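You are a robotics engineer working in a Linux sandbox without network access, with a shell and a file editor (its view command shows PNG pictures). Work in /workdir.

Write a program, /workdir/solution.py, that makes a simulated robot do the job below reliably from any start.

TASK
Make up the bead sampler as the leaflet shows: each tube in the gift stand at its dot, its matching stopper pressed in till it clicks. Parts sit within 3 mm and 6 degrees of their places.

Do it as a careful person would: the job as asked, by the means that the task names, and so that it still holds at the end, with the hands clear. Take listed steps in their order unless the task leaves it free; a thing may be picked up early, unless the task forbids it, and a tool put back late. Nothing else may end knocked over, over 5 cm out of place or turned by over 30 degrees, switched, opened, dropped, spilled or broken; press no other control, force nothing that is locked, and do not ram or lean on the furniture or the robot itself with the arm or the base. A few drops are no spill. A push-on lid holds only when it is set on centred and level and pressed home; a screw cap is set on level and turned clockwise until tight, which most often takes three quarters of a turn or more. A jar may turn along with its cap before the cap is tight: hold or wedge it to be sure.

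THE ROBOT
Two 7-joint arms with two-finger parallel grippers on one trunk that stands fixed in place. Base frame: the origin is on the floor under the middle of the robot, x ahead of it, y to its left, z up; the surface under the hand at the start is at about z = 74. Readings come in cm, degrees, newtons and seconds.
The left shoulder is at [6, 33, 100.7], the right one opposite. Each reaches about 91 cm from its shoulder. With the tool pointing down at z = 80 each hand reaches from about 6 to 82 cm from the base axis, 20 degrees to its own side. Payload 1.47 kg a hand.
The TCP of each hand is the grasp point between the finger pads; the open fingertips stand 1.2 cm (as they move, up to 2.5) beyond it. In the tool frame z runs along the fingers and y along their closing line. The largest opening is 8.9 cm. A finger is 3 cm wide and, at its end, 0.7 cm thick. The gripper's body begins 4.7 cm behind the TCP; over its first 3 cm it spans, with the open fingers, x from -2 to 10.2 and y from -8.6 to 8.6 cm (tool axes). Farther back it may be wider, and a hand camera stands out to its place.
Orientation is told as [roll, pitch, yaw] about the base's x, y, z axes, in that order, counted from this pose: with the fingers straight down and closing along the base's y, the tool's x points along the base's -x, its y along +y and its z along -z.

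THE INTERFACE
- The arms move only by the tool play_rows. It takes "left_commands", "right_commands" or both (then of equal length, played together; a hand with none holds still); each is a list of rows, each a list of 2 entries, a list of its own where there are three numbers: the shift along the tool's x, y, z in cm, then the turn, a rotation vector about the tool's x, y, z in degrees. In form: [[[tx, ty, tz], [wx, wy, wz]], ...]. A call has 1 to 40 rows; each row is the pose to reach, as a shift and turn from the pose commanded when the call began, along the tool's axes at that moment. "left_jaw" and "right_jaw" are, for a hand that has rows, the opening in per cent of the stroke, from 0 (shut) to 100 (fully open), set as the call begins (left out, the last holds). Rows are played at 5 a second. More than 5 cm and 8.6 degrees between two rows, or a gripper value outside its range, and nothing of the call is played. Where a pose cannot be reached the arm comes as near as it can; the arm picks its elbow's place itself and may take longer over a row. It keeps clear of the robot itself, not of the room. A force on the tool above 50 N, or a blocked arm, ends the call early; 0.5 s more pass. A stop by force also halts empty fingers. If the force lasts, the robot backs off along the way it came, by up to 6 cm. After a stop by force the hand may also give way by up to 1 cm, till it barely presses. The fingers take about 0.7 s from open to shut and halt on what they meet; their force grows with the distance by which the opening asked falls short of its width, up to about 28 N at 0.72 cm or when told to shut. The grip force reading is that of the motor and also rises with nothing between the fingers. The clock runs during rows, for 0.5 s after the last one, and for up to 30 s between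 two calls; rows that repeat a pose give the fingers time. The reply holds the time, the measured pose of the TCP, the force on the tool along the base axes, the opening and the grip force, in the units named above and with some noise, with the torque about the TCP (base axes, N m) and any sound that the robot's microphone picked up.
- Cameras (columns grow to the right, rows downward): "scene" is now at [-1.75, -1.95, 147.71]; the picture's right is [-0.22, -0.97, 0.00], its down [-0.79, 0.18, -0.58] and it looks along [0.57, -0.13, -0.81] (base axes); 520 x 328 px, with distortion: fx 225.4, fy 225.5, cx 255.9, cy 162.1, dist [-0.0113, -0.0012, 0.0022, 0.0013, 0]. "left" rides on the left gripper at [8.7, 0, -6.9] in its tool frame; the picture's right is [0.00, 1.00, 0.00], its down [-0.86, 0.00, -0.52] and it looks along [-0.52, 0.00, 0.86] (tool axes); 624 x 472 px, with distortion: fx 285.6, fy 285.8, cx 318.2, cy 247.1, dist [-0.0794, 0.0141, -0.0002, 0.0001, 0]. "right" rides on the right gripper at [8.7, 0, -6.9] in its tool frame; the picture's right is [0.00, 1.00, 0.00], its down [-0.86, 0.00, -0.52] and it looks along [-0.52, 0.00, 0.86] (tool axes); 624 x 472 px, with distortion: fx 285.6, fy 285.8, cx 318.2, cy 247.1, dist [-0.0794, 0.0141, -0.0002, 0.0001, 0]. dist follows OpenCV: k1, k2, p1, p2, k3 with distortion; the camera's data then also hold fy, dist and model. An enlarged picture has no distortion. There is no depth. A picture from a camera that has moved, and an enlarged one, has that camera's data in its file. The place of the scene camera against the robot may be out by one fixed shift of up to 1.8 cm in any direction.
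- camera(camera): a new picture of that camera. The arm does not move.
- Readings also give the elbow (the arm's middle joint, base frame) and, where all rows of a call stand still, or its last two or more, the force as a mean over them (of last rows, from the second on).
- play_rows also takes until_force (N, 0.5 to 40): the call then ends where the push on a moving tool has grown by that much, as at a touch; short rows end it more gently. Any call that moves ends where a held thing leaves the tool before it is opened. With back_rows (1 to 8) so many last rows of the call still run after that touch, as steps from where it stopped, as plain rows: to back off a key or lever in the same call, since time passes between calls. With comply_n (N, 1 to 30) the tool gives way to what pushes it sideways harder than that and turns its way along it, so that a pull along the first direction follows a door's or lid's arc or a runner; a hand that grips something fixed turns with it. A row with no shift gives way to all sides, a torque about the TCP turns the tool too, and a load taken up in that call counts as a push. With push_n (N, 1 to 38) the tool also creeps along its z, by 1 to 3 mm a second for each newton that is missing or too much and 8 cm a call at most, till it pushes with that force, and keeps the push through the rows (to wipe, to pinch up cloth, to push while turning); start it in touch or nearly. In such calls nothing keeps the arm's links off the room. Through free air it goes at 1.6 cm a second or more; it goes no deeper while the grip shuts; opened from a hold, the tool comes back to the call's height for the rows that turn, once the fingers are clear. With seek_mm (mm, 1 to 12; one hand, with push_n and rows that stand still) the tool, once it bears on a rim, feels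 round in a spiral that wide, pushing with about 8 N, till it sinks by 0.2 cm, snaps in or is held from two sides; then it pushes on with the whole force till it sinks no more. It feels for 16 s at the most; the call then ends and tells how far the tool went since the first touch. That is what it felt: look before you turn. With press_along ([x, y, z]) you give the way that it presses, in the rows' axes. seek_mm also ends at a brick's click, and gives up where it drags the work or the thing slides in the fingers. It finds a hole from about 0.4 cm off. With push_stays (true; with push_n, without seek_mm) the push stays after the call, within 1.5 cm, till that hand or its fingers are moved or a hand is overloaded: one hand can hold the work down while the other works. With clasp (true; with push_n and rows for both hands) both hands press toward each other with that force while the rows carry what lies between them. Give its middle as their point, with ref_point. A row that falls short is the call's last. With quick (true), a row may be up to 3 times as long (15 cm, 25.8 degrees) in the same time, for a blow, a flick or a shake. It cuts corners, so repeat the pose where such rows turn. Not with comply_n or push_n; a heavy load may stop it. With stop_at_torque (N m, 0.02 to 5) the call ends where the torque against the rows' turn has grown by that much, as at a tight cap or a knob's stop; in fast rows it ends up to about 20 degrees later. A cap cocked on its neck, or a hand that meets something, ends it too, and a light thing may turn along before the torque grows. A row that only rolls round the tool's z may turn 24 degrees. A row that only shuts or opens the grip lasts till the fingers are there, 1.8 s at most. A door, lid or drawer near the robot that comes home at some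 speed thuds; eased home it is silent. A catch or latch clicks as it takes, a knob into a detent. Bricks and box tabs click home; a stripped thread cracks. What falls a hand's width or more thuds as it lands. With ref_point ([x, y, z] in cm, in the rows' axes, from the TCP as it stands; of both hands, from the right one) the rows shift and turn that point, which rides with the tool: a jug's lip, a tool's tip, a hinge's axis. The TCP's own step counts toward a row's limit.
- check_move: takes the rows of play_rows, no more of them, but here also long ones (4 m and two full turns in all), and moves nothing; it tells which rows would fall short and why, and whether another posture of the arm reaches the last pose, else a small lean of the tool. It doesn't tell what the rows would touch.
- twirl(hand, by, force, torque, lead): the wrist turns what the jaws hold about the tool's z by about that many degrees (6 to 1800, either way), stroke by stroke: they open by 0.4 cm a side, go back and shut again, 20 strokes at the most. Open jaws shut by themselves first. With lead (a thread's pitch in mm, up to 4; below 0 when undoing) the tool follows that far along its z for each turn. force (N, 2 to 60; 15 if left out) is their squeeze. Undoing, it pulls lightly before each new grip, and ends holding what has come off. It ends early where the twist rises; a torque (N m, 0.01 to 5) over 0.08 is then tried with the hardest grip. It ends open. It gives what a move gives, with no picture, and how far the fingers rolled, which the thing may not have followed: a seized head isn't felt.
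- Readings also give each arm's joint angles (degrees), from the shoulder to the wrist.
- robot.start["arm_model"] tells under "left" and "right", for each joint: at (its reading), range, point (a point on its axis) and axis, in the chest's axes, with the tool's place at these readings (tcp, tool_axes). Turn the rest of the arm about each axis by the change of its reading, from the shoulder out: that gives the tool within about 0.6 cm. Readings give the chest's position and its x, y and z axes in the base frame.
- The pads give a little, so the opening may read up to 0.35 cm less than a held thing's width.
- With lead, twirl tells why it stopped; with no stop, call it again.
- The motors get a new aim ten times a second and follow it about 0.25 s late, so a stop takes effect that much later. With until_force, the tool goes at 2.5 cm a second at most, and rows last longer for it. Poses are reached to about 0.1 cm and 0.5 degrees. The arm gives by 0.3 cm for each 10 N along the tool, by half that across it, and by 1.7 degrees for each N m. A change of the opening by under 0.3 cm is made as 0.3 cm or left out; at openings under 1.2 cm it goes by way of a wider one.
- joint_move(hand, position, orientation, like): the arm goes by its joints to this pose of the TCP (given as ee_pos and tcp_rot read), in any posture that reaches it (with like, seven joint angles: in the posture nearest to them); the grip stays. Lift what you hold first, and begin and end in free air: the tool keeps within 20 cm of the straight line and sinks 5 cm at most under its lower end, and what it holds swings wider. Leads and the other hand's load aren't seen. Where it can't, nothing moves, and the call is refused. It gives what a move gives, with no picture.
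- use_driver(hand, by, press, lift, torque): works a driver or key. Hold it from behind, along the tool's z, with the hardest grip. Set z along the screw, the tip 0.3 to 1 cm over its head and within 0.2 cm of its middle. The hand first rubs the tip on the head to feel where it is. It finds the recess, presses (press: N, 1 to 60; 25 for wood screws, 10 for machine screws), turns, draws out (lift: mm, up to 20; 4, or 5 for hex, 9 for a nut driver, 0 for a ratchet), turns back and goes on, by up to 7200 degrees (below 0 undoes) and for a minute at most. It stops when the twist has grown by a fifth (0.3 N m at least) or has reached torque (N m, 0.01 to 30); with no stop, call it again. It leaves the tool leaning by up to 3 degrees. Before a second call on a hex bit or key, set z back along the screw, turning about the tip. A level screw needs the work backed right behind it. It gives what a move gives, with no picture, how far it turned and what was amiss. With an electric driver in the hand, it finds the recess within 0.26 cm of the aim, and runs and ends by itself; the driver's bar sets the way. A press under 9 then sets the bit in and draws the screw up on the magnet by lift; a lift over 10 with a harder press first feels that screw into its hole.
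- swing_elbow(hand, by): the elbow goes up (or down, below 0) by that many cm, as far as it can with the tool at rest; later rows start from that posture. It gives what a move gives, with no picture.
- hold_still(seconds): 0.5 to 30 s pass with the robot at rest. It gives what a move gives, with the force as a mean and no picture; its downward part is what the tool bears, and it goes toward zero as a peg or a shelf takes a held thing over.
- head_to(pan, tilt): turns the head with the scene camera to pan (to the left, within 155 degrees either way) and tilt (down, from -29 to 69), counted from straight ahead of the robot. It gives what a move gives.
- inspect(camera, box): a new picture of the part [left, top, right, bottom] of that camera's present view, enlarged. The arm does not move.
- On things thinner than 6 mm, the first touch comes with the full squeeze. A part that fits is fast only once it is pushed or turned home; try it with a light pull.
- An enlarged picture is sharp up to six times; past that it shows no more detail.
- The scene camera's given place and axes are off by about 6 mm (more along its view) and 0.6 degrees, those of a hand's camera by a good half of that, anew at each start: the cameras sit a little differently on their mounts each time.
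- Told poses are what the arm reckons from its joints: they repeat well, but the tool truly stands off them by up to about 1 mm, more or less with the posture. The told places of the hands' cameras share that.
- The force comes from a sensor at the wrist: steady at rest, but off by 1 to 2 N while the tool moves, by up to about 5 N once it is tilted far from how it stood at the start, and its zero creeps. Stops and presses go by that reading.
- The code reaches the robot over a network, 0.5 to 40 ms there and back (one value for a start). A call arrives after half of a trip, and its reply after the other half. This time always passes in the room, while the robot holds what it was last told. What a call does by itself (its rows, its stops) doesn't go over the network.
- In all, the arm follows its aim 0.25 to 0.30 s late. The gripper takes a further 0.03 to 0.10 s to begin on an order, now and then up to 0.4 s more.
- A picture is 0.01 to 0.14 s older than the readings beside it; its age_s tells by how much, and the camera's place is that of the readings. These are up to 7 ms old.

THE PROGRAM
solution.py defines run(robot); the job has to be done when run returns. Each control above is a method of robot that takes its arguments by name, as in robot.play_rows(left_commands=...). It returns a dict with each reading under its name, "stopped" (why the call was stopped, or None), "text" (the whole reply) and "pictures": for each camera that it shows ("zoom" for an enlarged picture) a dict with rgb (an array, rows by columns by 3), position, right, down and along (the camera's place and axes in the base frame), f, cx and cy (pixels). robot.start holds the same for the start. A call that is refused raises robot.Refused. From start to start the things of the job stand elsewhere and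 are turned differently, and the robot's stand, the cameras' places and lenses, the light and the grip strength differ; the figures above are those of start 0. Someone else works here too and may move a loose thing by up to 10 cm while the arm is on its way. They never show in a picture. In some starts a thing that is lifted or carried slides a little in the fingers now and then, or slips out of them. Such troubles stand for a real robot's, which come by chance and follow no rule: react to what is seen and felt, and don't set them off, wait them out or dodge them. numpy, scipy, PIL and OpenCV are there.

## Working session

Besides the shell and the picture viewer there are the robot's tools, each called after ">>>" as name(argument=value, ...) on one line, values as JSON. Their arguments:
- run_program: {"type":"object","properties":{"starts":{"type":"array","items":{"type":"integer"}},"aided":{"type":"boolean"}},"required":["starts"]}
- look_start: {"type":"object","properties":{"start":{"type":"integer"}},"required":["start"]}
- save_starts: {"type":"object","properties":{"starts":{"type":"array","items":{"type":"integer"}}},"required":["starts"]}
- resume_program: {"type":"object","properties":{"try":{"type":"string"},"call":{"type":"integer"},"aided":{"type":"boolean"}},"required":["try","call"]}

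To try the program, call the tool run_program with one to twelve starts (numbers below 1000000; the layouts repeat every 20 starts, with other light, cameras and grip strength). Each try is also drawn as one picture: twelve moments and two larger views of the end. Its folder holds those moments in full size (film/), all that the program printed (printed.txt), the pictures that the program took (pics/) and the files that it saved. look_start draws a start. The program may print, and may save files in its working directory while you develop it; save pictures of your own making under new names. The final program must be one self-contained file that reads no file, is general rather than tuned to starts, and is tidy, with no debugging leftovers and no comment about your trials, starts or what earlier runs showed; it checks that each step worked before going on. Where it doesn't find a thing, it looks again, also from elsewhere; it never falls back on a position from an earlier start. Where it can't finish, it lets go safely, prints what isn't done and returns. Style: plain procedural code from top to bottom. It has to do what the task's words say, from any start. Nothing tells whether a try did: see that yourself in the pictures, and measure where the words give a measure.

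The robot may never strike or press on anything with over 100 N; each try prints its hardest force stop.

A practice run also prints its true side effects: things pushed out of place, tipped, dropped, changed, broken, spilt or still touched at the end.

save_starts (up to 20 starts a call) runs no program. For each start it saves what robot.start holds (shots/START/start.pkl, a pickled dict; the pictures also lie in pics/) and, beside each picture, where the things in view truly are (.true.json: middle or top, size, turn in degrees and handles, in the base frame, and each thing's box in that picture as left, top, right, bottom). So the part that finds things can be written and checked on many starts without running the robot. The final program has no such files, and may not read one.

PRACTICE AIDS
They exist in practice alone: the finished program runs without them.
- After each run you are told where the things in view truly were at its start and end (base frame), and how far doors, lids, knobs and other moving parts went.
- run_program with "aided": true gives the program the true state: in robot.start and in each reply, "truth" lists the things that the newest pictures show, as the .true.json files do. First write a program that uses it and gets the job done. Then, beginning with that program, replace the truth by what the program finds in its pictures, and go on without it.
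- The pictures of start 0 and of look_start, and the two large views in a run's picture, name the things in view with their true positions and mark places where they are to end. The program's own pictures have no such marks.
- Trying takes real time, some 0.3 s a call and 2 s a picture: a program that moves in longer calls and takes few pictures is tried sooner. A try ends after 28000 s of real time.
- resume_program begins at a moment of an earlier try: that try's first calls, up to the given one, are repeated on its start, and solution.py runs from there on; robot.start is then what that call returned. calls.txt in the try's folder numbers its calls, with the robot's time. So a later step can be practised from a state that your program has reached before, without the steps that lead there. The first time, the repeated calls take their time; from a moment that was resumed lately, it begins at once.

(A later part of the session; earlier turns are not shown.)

```bash
cd /workdir; ls; wc -l src/*; cat build.sh; cat src/a_head.py src/b_move.py
```

```text
build.sh
lib0.py
pics
runs
shots
solution.py
src
start0
tmp
   95 src/a_head.py
  111 src/aided.py
  190 src/b_move.py
  317 src/c_see.py
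  332 src/c_tparts.py
  309 src/d_plan.py
  516 src/e_work.py
   71 src/z_dev.py
 1941 total
cd /workdir; if [ "$1" = final ]; then cat src/[a-e]_*.py > solution.py; else cat src/[a-e]_*.py src/z_dev.py $@ > solution.py; fi; python3 -c "import ast;ast.parse(open('solution.py').read())"; python3 -m pyflakes solution.py 2>/dev/null
"""Bead sampler: five tubes into the gift stand at their dots, then a stopper into each.

Lengths are in cm and angles in degrees. A tool pose is (position, heading, lean): the
closing line is always level, and a positive lean lifts the hand's camera. A part is a
dict with its kind, colour, centre and axis (from its foot to its top).
"""
import itertools

import cv2
import numpy as np
from scipy.ndimage import gaussian_filter
from scipy.optimize import least_squares
from scipy.spatial.transform import Rotation

COLOURS = ("red", "orange", "yellow", "green", "blue")
SIDE = {"left": 1, "right": -1}
UP = np.array([0.0, 0.0, 1.0])

# The table and the tube holders, in the frame of the board.
TABLE_Z = 74.0
TABLE_SPAN = ((-22.0, 34.0), (-60.0, 60.0))
BOARD_Z = TABLE_Z + 1.2
BOARD_HALF = (15.0, 34.0)
HOLDERS = ((6.5, 18.0), (6.5, 23.5), (6.5, 29.0), (-2.0, 20.75), (-2.0, 26.25))
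HOLDER_Z = BOARD_Z + 2.4

# The stand, in its own frame: x from the dots to the holes, y along the row.
STAND_Z = BOARD_Z + 3.6
HOLE_FLOOR_Z = BOARD_Z + 0.8
ROW = 4.2 * np.arange(2.0, -3.0, -1.0)
HOLE_X, HOLE_RADIUS = 0.4, 1.18
DOT_X, DOT_Z, DOT_RADIUS = -2.8, BOARD_Z + 1.42, 0.7

# The parts, along their axes from their centres.
HALF = {"tube": 3.75, "stopper": 1.05}
WIDTH = {"tube": 2.2, "stopper": 2.4}
GRIP_AT = {"tube": 2.4, "stopper": 0.45}
MOUTH_Z = HOLE_FLOOR_Z + 2 * HALF["tube"]
SEAT_Z = {"tube": HOLE_FLOOR_Z + HALF["tube"], "stopper": MOUTH_Z + 0.15}

# Their outlines. Rims: height, radius, and the slopes of the normals of the faces that meet there.
# Walls and coloured bodies: from, to, radius.
RIMS = {"tube": ((3.75, 1.11, 0, 90), (3.75, 0.92, 90, 180), (3.46, 1.11, -90, 0), (3.46, 0.92, 180, 270),
                 (-3.65, 1.06, -90, 0), (-3.52, 0.89, -90, 0)),
        "stopper": ((1.05, 1.1, 45, 90), (0.92, 1.19, 0, 45), (-0.15, 1.2, -90, 0), (-1.05, 0.77, -90, -25))}
WALLS = {"tube": ((-3.65, 3.46, 1.08),), "stopper": ((-0.15, 0.92, 1.2), (-0.85, -0.15, 0.88))}
BODIES = {"tube": ((-3.52, 2.0, 0.9),), "stopper": ((-0.15, 1.0, 1.19), (-1.03, -0.15, 0.84))}
COLLAR = (3.46, 3.75, 1.11)

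LEAFLET_HALF, LEAFLET_HEIGHT, LEAFLET_SLOPE = 21.0, 26.5, 0.36
WALL_ASIDE = 56.0

# Per colour: its range of hues, and its least saturation and brightness. The dots are as the stoppers.
HUES = {"tube": {"red": (-14, 8, 0.18, 0.15), "orange": (11, 29, 0.28, 0.42), "yellow": (43, 70, 0.24, 0.4),
                 "green": (105, 165, 0.1, 0.1), "blue": (205, 250, 0.12, 0.1)},
        "stopper": {"red": (-14, 9, 0.42, 0.1), "orange": (17, 39, 0.44, 0.25), "yellow": (45, 80, 0.42, 0.25),
                    "green": (105, 165, 0.36, 0.07), "blue": (205, 250, 0.42, 0.07)}}
EDGE_SEEN = 0.1
CLEAR_SIGHTING = {"tube": 0.33, "stopper": 0.58}

# The arms.
UPPER_ARM, FOREARM, FOREARM_KINK, WRIST_OFFSET, FLANGE_BACK = 29.8, 35.1, 12.0, 7.6, 24.7
STROKE = 8.9
STILL = [[[0, 0, 0], [0, 0, 0]]]
CLEAR_Z = MOUTH_Z + 3.5
PARK = {"left": (30.0, 42.0, 104.0), "right": (40.0, -42.0, 110.0)}

LEANS = np.arange(-35.0, 66.0, 5.0)
TOPPLING = 108.0
# Where on the pads a part may be held (the tool's x and z), and what speaks against it.
PAD_SPOTS = {"tube": ((0, 1.2, 0), (0, 1.6, 0.4), (0, 2.0, 0.8), (0.5, 1.6, 1.0), (-0.5, 1.6, 1.0), (0.6, 2.0, 1.5),
                      (-0.6, 2.0, 1.5)),
             "stopper": ((0, 1.8, 0), (0, 2.0, 0.2), (0, 2.2, 0.5), (0.35, 2.2, 0.9), (-0.35, 2.2, 0.9),
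                         (0.7, 2.2, 1.5), (-0.7, 2.2, 1.5), (0.7, 1.8, 1.5), (-0.7, 1.8, 1.5))}
# Looks over a hand's half of the board: ahead of its middle, to the hand's side, heading.
SURVEY = ((-6, 6, 20), (-8, 24, 25), (-2, 20, 80), (-4, 32, 130))
WIDER_SURVEY = ((-2, 42, 70), (-18, 36, 30), (-20, 12, 20), (6, 10, 100))
# Shifts of the aim (length, azimuth), where a part lands on the rim of its opening.
NUDGES = ([(0.0, 0), (0.08, 180)] + [(0.16, azimuth) for azimuth in (120, 240, 0, 180, 60, 300)]
          + [(0.3, azimuth) for azimuth in (150, 270, 30, 210, 90, 330)])

state = {}


class Trouble(Exception):
    """A step did not work out; the caller looks again and retries."""


def attempt(step, *arguments, **options):
    """Runs a step whose failure must not end the job; gives its result, or None."""
    try:
        return step(*arguments, **options)
    except Trouble as trouble:
        print(f"Trouble: {trouble}.")
        return None


# ---------------------------------------------------------------- moving

def turn(axis, degrees):
    return Rotation.from_euler(axis, degrees, degrees=True).as_matrix()


def unit(vector):
    return vector / np.linalg.norm(vector)


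def tool_axes(heading, lean):
    return turn("z", heading) @ np.diag([-1.0, 1.0, -1.0]) @ turn("y", lean)


def call(name, **arguments):
    """Runs one control and keeps its readings."""
    try:
        reply = getattr(state["robot"], name)(**arguments)
    except state["robot"].Refused as refusal:
        raise Trouble(f"{name} was refused: {refusal}")
    if "left_ee_pos" in reply:
        state["reading"] = reply
    return reply


def read(hand, name):
    return np.array(state["reading"][f"{hand}_{name}"], float)


def tool_frame(hand):
    return read(hand, "ee_pos"), turn("xyz", read(hand, "tcp_rot")) @ tool_axes(0, 0)


def tool_pose(hand):
    """The measured pose, with the heading counted as the wrist is really wound."""
    position, axes = tool_frame(hand)
    heading = np.degrees(np.arctan2(-axes[0, 1], axes[1, 1]))
    wound = bearing(hand, position) + SIDE[hand] * (read(hand, "joint angles")[6] + 180)
    heading += 360 * round((wound - heading) / 360)
    return position, heading, np.degrees(np.arctan2(axes[2, 0], -axes[2, 2]))


def shoulder(hand):
    return np.array(state["robot"].start["arm_model"][hand]["point"][0]) + state["reading"]["chest position"]


def bearing(hand, position):
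    away = position - shoulder(hand)
    return np.degrees(np.arctan2(away[1], away[0]))


def raised(pose, height):
    return pose[0] + height * UP, pose[1], pose[2]


def between(start, end, step, turn_step):
    """Evenly spaced poses after start, up to end."""
    swing = np.hypot(end[1] - start[1], end[2] - start[2])
    count = int(max(np.linalg.norm(end[0] - start[0]) / step, swing / turn_step)) + 1
    return [tuple(a + (b - a) * k / count for a, b in zip(start, end)) for k in range(1, count + 1)]


def as_rows(hand, poses):
    """The poses as rows; a turn goes on counting past half a circle."""
    position, axes = tool_frame(hand)
    rows, last = [], np.zeros(3)
    for pose in poses:
        spin = Rotation.from_matrix(axes.T @ tool_axes(*pose[1:])).as_rotvec(degrees=True)
        last = min(spin, spin - 360 * unit(spin + 1e-9), key=lambda option: np.linalg.norm(option - last))
        rows.append([(axes.T @ (pose[0] - position)).tolist(), last.tolist()])
    return rows


def play(hand, rows, gap=None, **options):
    if gap is not None:
        options[f"{hand}_jaw"] = min(100.0, 100.0 * gap / STROKE)
    return call("play_rows", **{f"{hand}_commands": rows}, **options)


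def move(hand, *goals, gap=None, step=3.5):
    """Moves through free air by way of the goals and checks that the hand got there."""
    for way in (goals, goals[-1:]):
        poses = []
        for start, end in zip((tool_pose(hand),) + way, way):
            poses += between(start, end, step, 7.5)
        for first in range(0, len(poses), 22):
            chunk = poses[first:first + 22]
            reply = play(hand, as_rows(hand, chunk + chunk[-1:]), gap)
            if reply["stopped"]:
                raise Trouble(f"the {hand} hand stopped: {reply['stopped']}")
        position, heading, lean = tool_pose(hand)
        miss = np.linalg.norm(position - goals[-1][0])
        if miss < 0.6 and np.hypot(heading - goals[-1][1], lean - goals[-1][2]) < 3:
            return
        if miss > 3:
            break
    raise Trouble(f"the {hand} hand fell short of its pose")


def lower(hand, goal, force, step=0.25):
    """Moves gently to the goal; tells whether a touch ended the move."""
    poses = between(tool_pose(hand), goal, step, 2.0)
    for first in range(0, len(poses), 39):
        chunk = poses[first:first + 39]
        if play(hand, as_rows(hand, chunk + chunk[-1:]), until_force=force)["stopped"]:
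            return True
    return False


def retreat(gap):
    """How far the fingertips draw back as they open to that gap."""
    return 1.3 * (max(0.0, gap - 2.6) / (STROKE - 2.6)) ** 2


def set_fingers(hand, gap):
    play(hand, STILL * 4, gap)
    return float(read(hand, "finger_gap"))


def route(hand, start, end, hang=0.0):
    """The easiest way from one pose to another, high over all parts; hang is a load's reach below the TCP."""
    first, last = (raised(pose, max(0.0, CLEAR_Z + max(hang, 3.0) - pose[0][2])) for pose in (start, end))
    ways = [[first, last]]
    for most in (25.0, 0.0):
        righted = [(*pose[:2], np.clip(pose[2], -most, most)) for pose in (first, last)]
        ways += [[first, righted[0], last], [first, righted[1], last], [first, *righted, last]]

    def effort(way):
        strains = [strain(hand, pose) for leg in zip(way, way[1:]) for pose in between(*leg, 12.0, 15.0)]
        return max(3.0 if value is None else value for value in strains) + strains.count(None) + 0.15 * len(way)

    return min(ways, key=effort) + [end]


def can_follow(hand, goals):
    """Asks the robot whether the arm gets through these poses from where it is."""
    poses = []
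    for start, end in zip([tool_pose(hand)] + goals, goals):
        poses += between(start, end, 60.0, 50.0)
    try:
        return "would fall short" not in call("check_move", **{f"{hand}_commands": as_rows(hand, poses)})["text"]
    except Trouble:
        return False


def raise_elbow(hand):
    """Raises an elbow that has crept outward, if the hand is clear of the parts."""
    if abs(read(hand, "joint angles")[2]) > 35 and read(hand, "ee_pos")[2] > CLEAR_Z:
        attempt(call, "swing_elbow", hand=hand, by=15)


def lift(hand, height):
    """Lifts the tool straight up to that height, however it is turned."""
    position, axes = tool_frame(hand)
    if position[2] < height - 0.5:
        shifts = np.linspace(0, height - position[2], int((height - position[2]) / 2.5) + 2)[1:, None] * (UP @ axes)
        reply = play(hand, [[shift, [0, 0, 0]] for shift in shifts.tolist()])
        if reply["stopped"]:
            raise Trouble(f"the {hand} hand stopped: {reply['stopped']}")


def park(hand):
    """Takes the hand out of the way, into a posture with the elbow high and away from the wall and its shelf."""
    position, heading, hang = np.array(PARK[hand]), SIDE[hand] * 90.0, hang_of(state["held"])
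    if state["busy"] == hand:
        attempt(travel, hand, (position, heading, 0.0), hang=hang)
    lift(hand, CLEAR_Z + 7.5 + hang)
    raise_elbow(hand)
    towards = -SIDE[hand] * bearing(hand, position)
    reply = call("joint_move", hand=hand, position=position.tolist(), orientation=[0.0, 0.0, heading],
                 like=[towards, -40.0, 0.0, 145.0, 0.0, 75.0, towards - 90.0])
    if reply["stopped"]:
        raise Trouble(f"the {hand} hand stopped: {reply['stopped']}")
    if not state["held"]:
        state["busy"] = None


def take_turn(hand):
    """Only one hand is over the board at a time."""
    if state["busy"] not in (None, hand):
        attempt(park, state["busy"])
    state["busy"] = hand
    raise_elbow(hand)


def travel(hand, goal, gap=None, hang=0.0):
    take_turn(hand)
    move(hand, *route(hand, tool_pose(hand), goal, hang), gap=gap)
```

```bash
cd /workdir; cat src/d_plan.py
```

```text
# ---------------------------------------------------------------- planning

def box_points(xs, ys, zs, pitch):
    sides = [np.linspace(a, b, int(abs(b - a) / pitch) + 2) for a, b in (xs, ys, zs)]
    return np.stack(np.meshgrid(*sides), -1).reshape(-1, 3)


def hand_points(gap):
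    """Points on the fingers, and on the rest of the hand and wrist, in the tool frame."""
    inner = gap / 2
    pad = np.vstack([box_points((-1.5, 1.5), (inner, inner + 0.7), (-1.5, 2.5), 0.75),
                     box_points((-0.8, 0.8), (inner + 1.35, inner + 1.35), (-1.5, 1.6), 0.8)])
    rest = [box_points((-1.3, 1.3), (inner + out, inner + out), (back, back), 0.9)
            for out, back in ((0.7, -1.6), (1.7, -1.8), (2.8, -2.8), (4.0, -3.5), (5.2, -4.2))]
    rest += [box_points((-2.1, 2.1), (0, 5.3), (-4.7, -4.7), 1.1),
             box_points((3.0, 6.3), (0, 1.6), (-4.9, -4.9), 1.2),
             box_points((-3.0, 3.0), (0, 5.3), (-12, -8), 2.0),
             box_points((-5.7, -5.7), (0, 1.5), (-12.5, -8.4), 1.5),
             box_points((7.3, 9.5), (0, 1.5), (-7.4, -6.2), 1.2),
             box_points((11.0, 11.0), (0, 1.5), (-10, -8.2), 1.5),
             box_points((-5.0, 5.0), (0, 5.0), (-30, -17), 5.0)]
    return [np.vstack([half, half * (1, -1, 1)]) for half in (pad - retreat(gap - 1.3) * UP, np.vstack(rest))]


def fixtures():
    """The holders and the stand, as rows of x, y, yaw, half length, half width, rounding, top."""
    stand = state["stand"]
    rows = [(*holder[:2], state["board"][2], 2.0, 2.0, 0, HOLDER_Z) for holder in holders()]
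    return rows + [(*stand, 3.9, 11.5, 0, DOT_Z), (*placed(stand, (HOLE_X, 0, 0))[:2], stand[2], 2.0, 11.5, 0, STAND_Z)]


def prisms(without):
    """All that stands on the table but for one part, as such rows."""
    rows = fixtures()
    for key, part in state["parts"].items():
        if key != without:
            half, radius, axis = HALF[part["kind"]], WIDTH[part["kind"]] / 2, part["axis"]
            level = np.hypot(axis[0], axis[1])
            rows.append((*part["centre"][:2], np.degrees(np.arctan2(axis[1], axis[0])), half * level, 0, radius,
                         part["centre"][2] + half * abs(axis[2]) + radius * level))
    return np.array(rows)


def prism_distance(points, rows):
    offset = points[:, None, :2] - rows[:, :2]
    cos, sin = np.cos(np.radians(rows[:, 2])), np.sin(np.radians(rows[:, 2]))
    along = abs(offset[..., 0] * cos + offset[..., 1] * sin) - rows[:, 3]
    across = abs(offset[..., 1] * cos - offset[..., 0] * sin) - rows[:, 4]
    beside = np.hypot(along.clip(0), across.clip(0)) + np.maximum(along, across).clip(None, 0) - rows[:, 5]
    above = points[:, None, 2] - rows[:, 6]
    return (np.hypot(beside.clip(0), above.clip(0)) + np.maximum(beside, above).clip(None, 0)).min()


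def clearance(pose, points, rows):
    """How far the hand stays from all things; the fingertips may come close to table and board."""
    axes = tool_axes(*pose[1:])
    fingers, rest = (pose[0] + cloud @ axes.T for cloud in points)
    every = np.vstack([fingers, rest])
    floors = np.array([(*state["board"], *BOARD_HALF, 0, BOARD_Z), (0, 0, 0, 500, 500, 0, TABLE_Z)])
    wall = WALL_ASIDE + every[:, 1] - state["board"][1]
    return min(prism_distance(every, rows), 6 * prism_distance(fingers, floors),
               prism_distance(rest, floors) - 0.3, leaflet_distance(every).min() - 1.0, wall.min())


def arm_posture(hand, pose):
    """The arm's stretch and the angles of its three wrist joints at a pose, with the elbow up."""
    axes = tool_axes(*pose[1:])
    flange = pose[0] - FLANGE_BACK * axes[:, 2] - shoulder(hand)
    wrist = flange
    for _ in range(3):
        stretch = np.linalg.norm(wrist)
        cos = np.clip((stretch ** 2 + FOREARM ** 2 - UPPER_ARM ** 2) / (2 * stretch * FOREARM), -1, 1)
        azimuth, dip = np.degrees([np.arctan2(wrist[1], wrist[0]), np.arcsin(wrist[2] / stretch) - np.arccos(cos)])
        forearm, under = direction(azimuth + np.zeros(2), dip - FOREARM_KINK - np.array([0, 90])) @ axes
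        wrist = flange - WRIST_OFFSET * axes[:, :2] @ unit(forearm[:2])
    roll = np.arccos(np.clip(under[2] / np.hypot(*forearm[:2]), -1, 1))
    return np.linalg.norm(wrist), *np.degrees([roll, np.arccos(forearm[2]), abs(np.arctan2(forearm[1], forearm[0]))])


def strain(hand, pose):
    """0 for an easy pose, more towards the limits of the arm and towards a straight wrist; None if beyond."""
    stretch, roll, bend, twist = arm_posture(hand, pose)
    wound = abs(SIDE[hand] * (pose[1] - bearing(hand, pose[0])) - 180)
    if not 15 < stretch < 63.3 or roll > 105 or not 14 < bend < 125 or twist > 160 or wound > 170:
        return None
    return max(0.0, stretch - 59) / 4 + max(0.0, twist - 130) / 30 + max(0.0, 22 - bend) / 8 + max(0.0, roll - 75) / 30


def alike(pose, other):
    return int(np.linalg.norm(pose[0] - other[0]) < 2.5 and np.hypot(pose[1] - other[1], pose[2] - other[2]) < 25)


def failures(pose):
    return sum(alike(pose, failed) for failed in state["failed"])


def pose_cost(hand, pose, points, rows):
    """What speaks against working at this pose; None if it will not do."""
    strains = [strain(hand, pose), strain(hand, raised(pose, max(0.0, CLEAR_Z + 6 - pose[0][2])))]
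    room = -1 if None in strains else clearance(pose, points, rows)
    if room < 0.25:
        return None
    return max(strains) + 4 * max(0.0, 1.1 - room) + failures(pose)


def headings(hand, step=15):
    return SIDE[hand] * np.arange(-30.0, 331.0, step)


def held_as(pose, centre, axis):
    """A part's place in the hand: its centre's x and z, and its axis's angle from the tool's -z to its x."""
    axes = tool_axes(*pose[1:])
    inside, along = axes.T @ (centre - pose[0]), axes.T @ axis
    return np.array([inside[0], inside[2], np.degrees(np.arctan2(along[0], -along[2]))])


def pose_for(hold, centre, heading, tip=0.0):
    """The tool pose that puts a held part's centre there, its axis tipped that far from upright."""
    lean = hold[2] - tip
    return centre - tool_axes(heading, lean) @ (hold[0], 0.0, hold[1]), heading, lean


def can_turn(hold, tip=0.0):
    """Whether the hand can lean far enough to bring a part so held to that tip from upright."""
    return LEANS[0] - 2 < hold[2] - tip < LEANS[-1] + 2


def open_gap(span):
    return span + 1.3


def grip_point(part):
    return part["centre"] + GRIP_AT[part["kind"]] * part["axis"]


def eye_at(hand, pose):
    return pose[0] + tool_axes(*pose[1:]) @ state["lens"][hand][0]


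def grasps(hand, part, lean):
    """The clear grasps of a part at one lean, as (cost, pose), the best first."""
    kind, axis = part["kind"], part["axis"]
    options = headings(hand)
    if abs(axis[2]) < 0.995:
        options = np.degrees(np.arctan2(axis[1], axis[0])) + np.arange(-540.0, 541.0, 180.0)
    points, rows = hand_points(open_gap(WIDTH[kind])), prisms((kind, part["colour"]))
    found = []
    for heading in options:
        for across, depth, extra in PAD_SPOTS[kind]:
            pose = grip_point(part) - tool_axes(heading, lean) @ (across, 0.0, depth), heading, lean
            if strain(hand, pose) is None:
                break
            cost = pose_cost(hand, pose, points, rows)
            if cost is not None:
                hidden = 2 * hidden_share(eye_at(hand, pose), part)
                found.append((cost + extra + hidden + abs(SIDE[hand] * heading - 80) / 600, pose))
                if cost < 0.3:
                    break
    return sorted(found, key=lambda option: option[0])


def placings(hand, part, hold, centre, tip=0.0):
    """The clear poses that put a held part at the centre, as (cost, pose), the best first."""
    points, rows = hand_points(WIDTH[part["kind"]] + 0.9), prisms((part["kind"], part["colour"]))
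    if part["kind"] == "stopper":
        rows = rows[(np.linalg.norm(rows[:, :2] - centre[:2], axis=1) > 0.6) | (rows[:, 6] < MOUTH_Z - 1)]
    found = []
    for heading in headings(hand):
        pose = pose_for(hold, centre, heading, tip)
        cost = pose_cost(hand, pose, points, rows)
        if cost is not None:
            found.append((cost + abs(SIDE[hand] * heading - 90) / 300, pose))
    return sorted(found, key=lambda option: option[0])


def seat_of(part):
    """Where the part's centre has to end."""
    return placed(state["stand"], (HOLE_X, ROW[state["order"].index(part["colour"])], SEAT_Z[part["kind"]]))


def hang_of(part):
    return 0.0 if not part else 7.5 if part["kind"] == "tube" else 4.0


def nearer_hand(point):
    return "left" if point[1] > state["board"][1] else "right"


def first_that_works(plans, part):
    """The cheapest (cost, hand, grasp, placing) whose whole way the robot can follow.

    Plans that resemble one which it can't follow move down the list."""
    for _ in range(min(30, len(plans))):
        (_, hand, grasp, placing), *plans = sorted(plans, key=lambda plan: plan[0])
        take_turn(hand)
        if can_follow(hand, route(hand, tool_pose(hand), grasp) + route(hand, grasp, placing, hang_of(part))):
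            return hand, grasp, placing
        plans = [(cost + 0.4 * (plan[0] == hand) * (alike(plan[1], grasp) + alike(plan[2], placing)), *plan)
                 for cost, *plan in plans]
    return None


def plan_to_seat(part):
    """A hand, a grasp and a placing that bring the part straight to its seat, or None."""
    plans = []
    for lean in sorted(LEANS, key=abs):
        for hand in SIDE:
            extra = abs(lean) / 12 + (hand != nearer_hand(part["centre"]))
            if plans and extra > min(plan[0] for plan in plans) + 1.5:
                continue
            for grasp_cost, grasp in grasps(hand, part, lean)[:3]:
                hold = held_as(grasp, part["centre"], part["axis"])
                if can_turn(hold):
                    for cost, placing in placings(hand, part, hold, seat_of(part))[:8]:
                        plans.append((extra + grasp_cost + cost + abs(hold[2]) / 12 + seen_end_on(part, hold)
                                      + abs(placing[1] - grasp[1]) / 300, hand, grasp, placing))
    return first_that_works(plans, part)


def free_places(hand):
    """Spots on the board with room all round, those in front of the stand on this hand's side first."""
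    grid = placed(state["board"], box_points((-10.5, 10.5), (-29, 29), (BOARD_Z, BOARD_Z), 3.0)[::2])
    rows, handy = prisms(None), placed(state["board"], (-6.0, SIDE[hand] * 15.0, BOARD_Z))
    room = np.array([min(6.0, prism_distance(spot[None], rows)) for spot in grid])
    order = np.argsort(np.linalg.norm(grid - handy, axis=1) - 6 * room)
    return [grid[k] for k in order if room[k] > 3.0][:8]


def can_be_stood_up(part, spot, axis):
    """Whether a part that comes to lie at the spot, along that axis, can be taken so as to turn it upright."""
    laid = {**part, "centre": spot + WIDTH[part["kind"]] / 2 * UP, "axis": unit(axis * (1, 1, 0))}
    return any(can_turn(held_as(grasp, laid["centre"], laid["axis"])) and cost < 2.0
               for hand in SIDE for cost, grasp in grasps(hand, laid, -30.0))


def set_downs(hand, part, hold, tips):
    """Clear poses that set a held part down on the board at one of these tips, as (cost, pose), the best first."""
    tips = [tip + 360 * round((hold[2] - tip) / 360) for tip in tips]
    found = []
    for spot, tip in itertools.product(free_places(hand), [tip for tip in tips if can_turn(hold, tip)]):
        for drop in (0.0, 0.25, 0.5):
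            centre = spot + (lowest_point(part["kind"], np.cos(np.radians(tip))) + drop) * UP
            options = placings(hand, part, hold, centre, tip)
            for cost, pose in options[:10]:
                awkward = tip % 180 and not can_be_stood_up(part, spot, tool_axes(*pose[1:]) @ held_axis(hold[2]))
                found.append((cost + 3 * drop + abs(pose[2]) / 40 + 3 * bool(awkward), pose))
            if options:
                break
        if sum(cost < 3 for cost, _ in found) >= 6:
            break
    return sorted(found, key=lambda option: option[0])


def plan_to_turn(part):
    """A hand, a grasp and a placing that leave the part handier: stood up or else laid down; or None."""
    for tips in [(TOPPLING, -TOPPLING), (180.0,)] if part["axis"][2] < -0.7 else [(0.0,), (90.0, -90.0)]:
        for hand in sorted(SIDE, key=lambda hand: hand != nearer_hand(part["centre"])):
            options = [(cost + abs(lean) / 40, grasp) for lean in LEANS for cost, grasp in grasps(hand, part, lean)[:2]]
            plans = []
            for grasp_cost, grasp in sorted(options, key=lambda option: option[0]):
                hold = held_as(grasp, part["centre"], part["axis"])
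                if len(plans) < 12:
                    plans += [(grasp_cost + cost, hand, grasp, placing)
                              for cost, placing in set_downs(hand, part, hold, tips)[:3]]
            plan = first_that_works(plans, part)
            if plan:
                return plan
    return None


def plan_by_ends(part):
    """A hand, a grasp and a placing that take a lying part by its two ends to a free spot, or None."""
    kind, axis = part["kind"], part["axis"]
    span = 2 * HALF[kind]
    points, rows = hand_points(open_gap(span)), prisms((kind, part["colour"]))
    plans = []
    for hand in SIDE if abs(axis[2]) < 0.5 else ():
        shifts = [spot + WIDTH[kind] / 2 * UP - part["centre"] for spot in free_places(hand)]
        along = np.degrees(np.arctan2(axis[1], axis[0])) + np.arange(-450.0, 451.0, 180.0)
        for heading, lean, (across, depth, extra) in itertools.product(along, LEANS[::2], PAD_SPOTS["stopper"]):
            grasp = part["centre"] - tool_axes(heading, lean) @ (across, 0.0, depth - retreat(span)), heading, lean
            grasp_cost = pose_cost(hand, grasp, points, rows)
            for shift in shifts if grasp_cost is not None else ():
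                placing = grasp[0] + shift, heading, lean
                cost = pose_cost(hand, placing, points, rows)
                if cost is not None:
                    plans.append((grasp_cost + cost + extra + abs(lean) / 20, hand, grasp, placing))
                    break
    return first_that_works(plans, part)


def best_plan(part, patient):
    """The most direct plan whose poses have not failed twice, else the one that has failed least, with its planner.

    With patience, a stopper is not seated by a leaning hand, whose fingers could catch the tube."""
    plans = []
    for planner in (plan_to_seat, plan_to_turn, plan_by_ends):
        plan = planner(part)
        if plan:
            _, grasp, placing = plan
            leaning = planner is plan_to_seat and part["kind"] == "stopper" and abs(placing[2]) > 17
            plans.append((max(failures(grasp), failures(placing), 2 * (leaning and patient)), planner, *plan))
            if plans[-1][0] < 2:
                break
    if not plans:
        raise Trouble("no hand has a clear way to it")
    return min(plans, key=lambda plan: plan[0])[1:]
```

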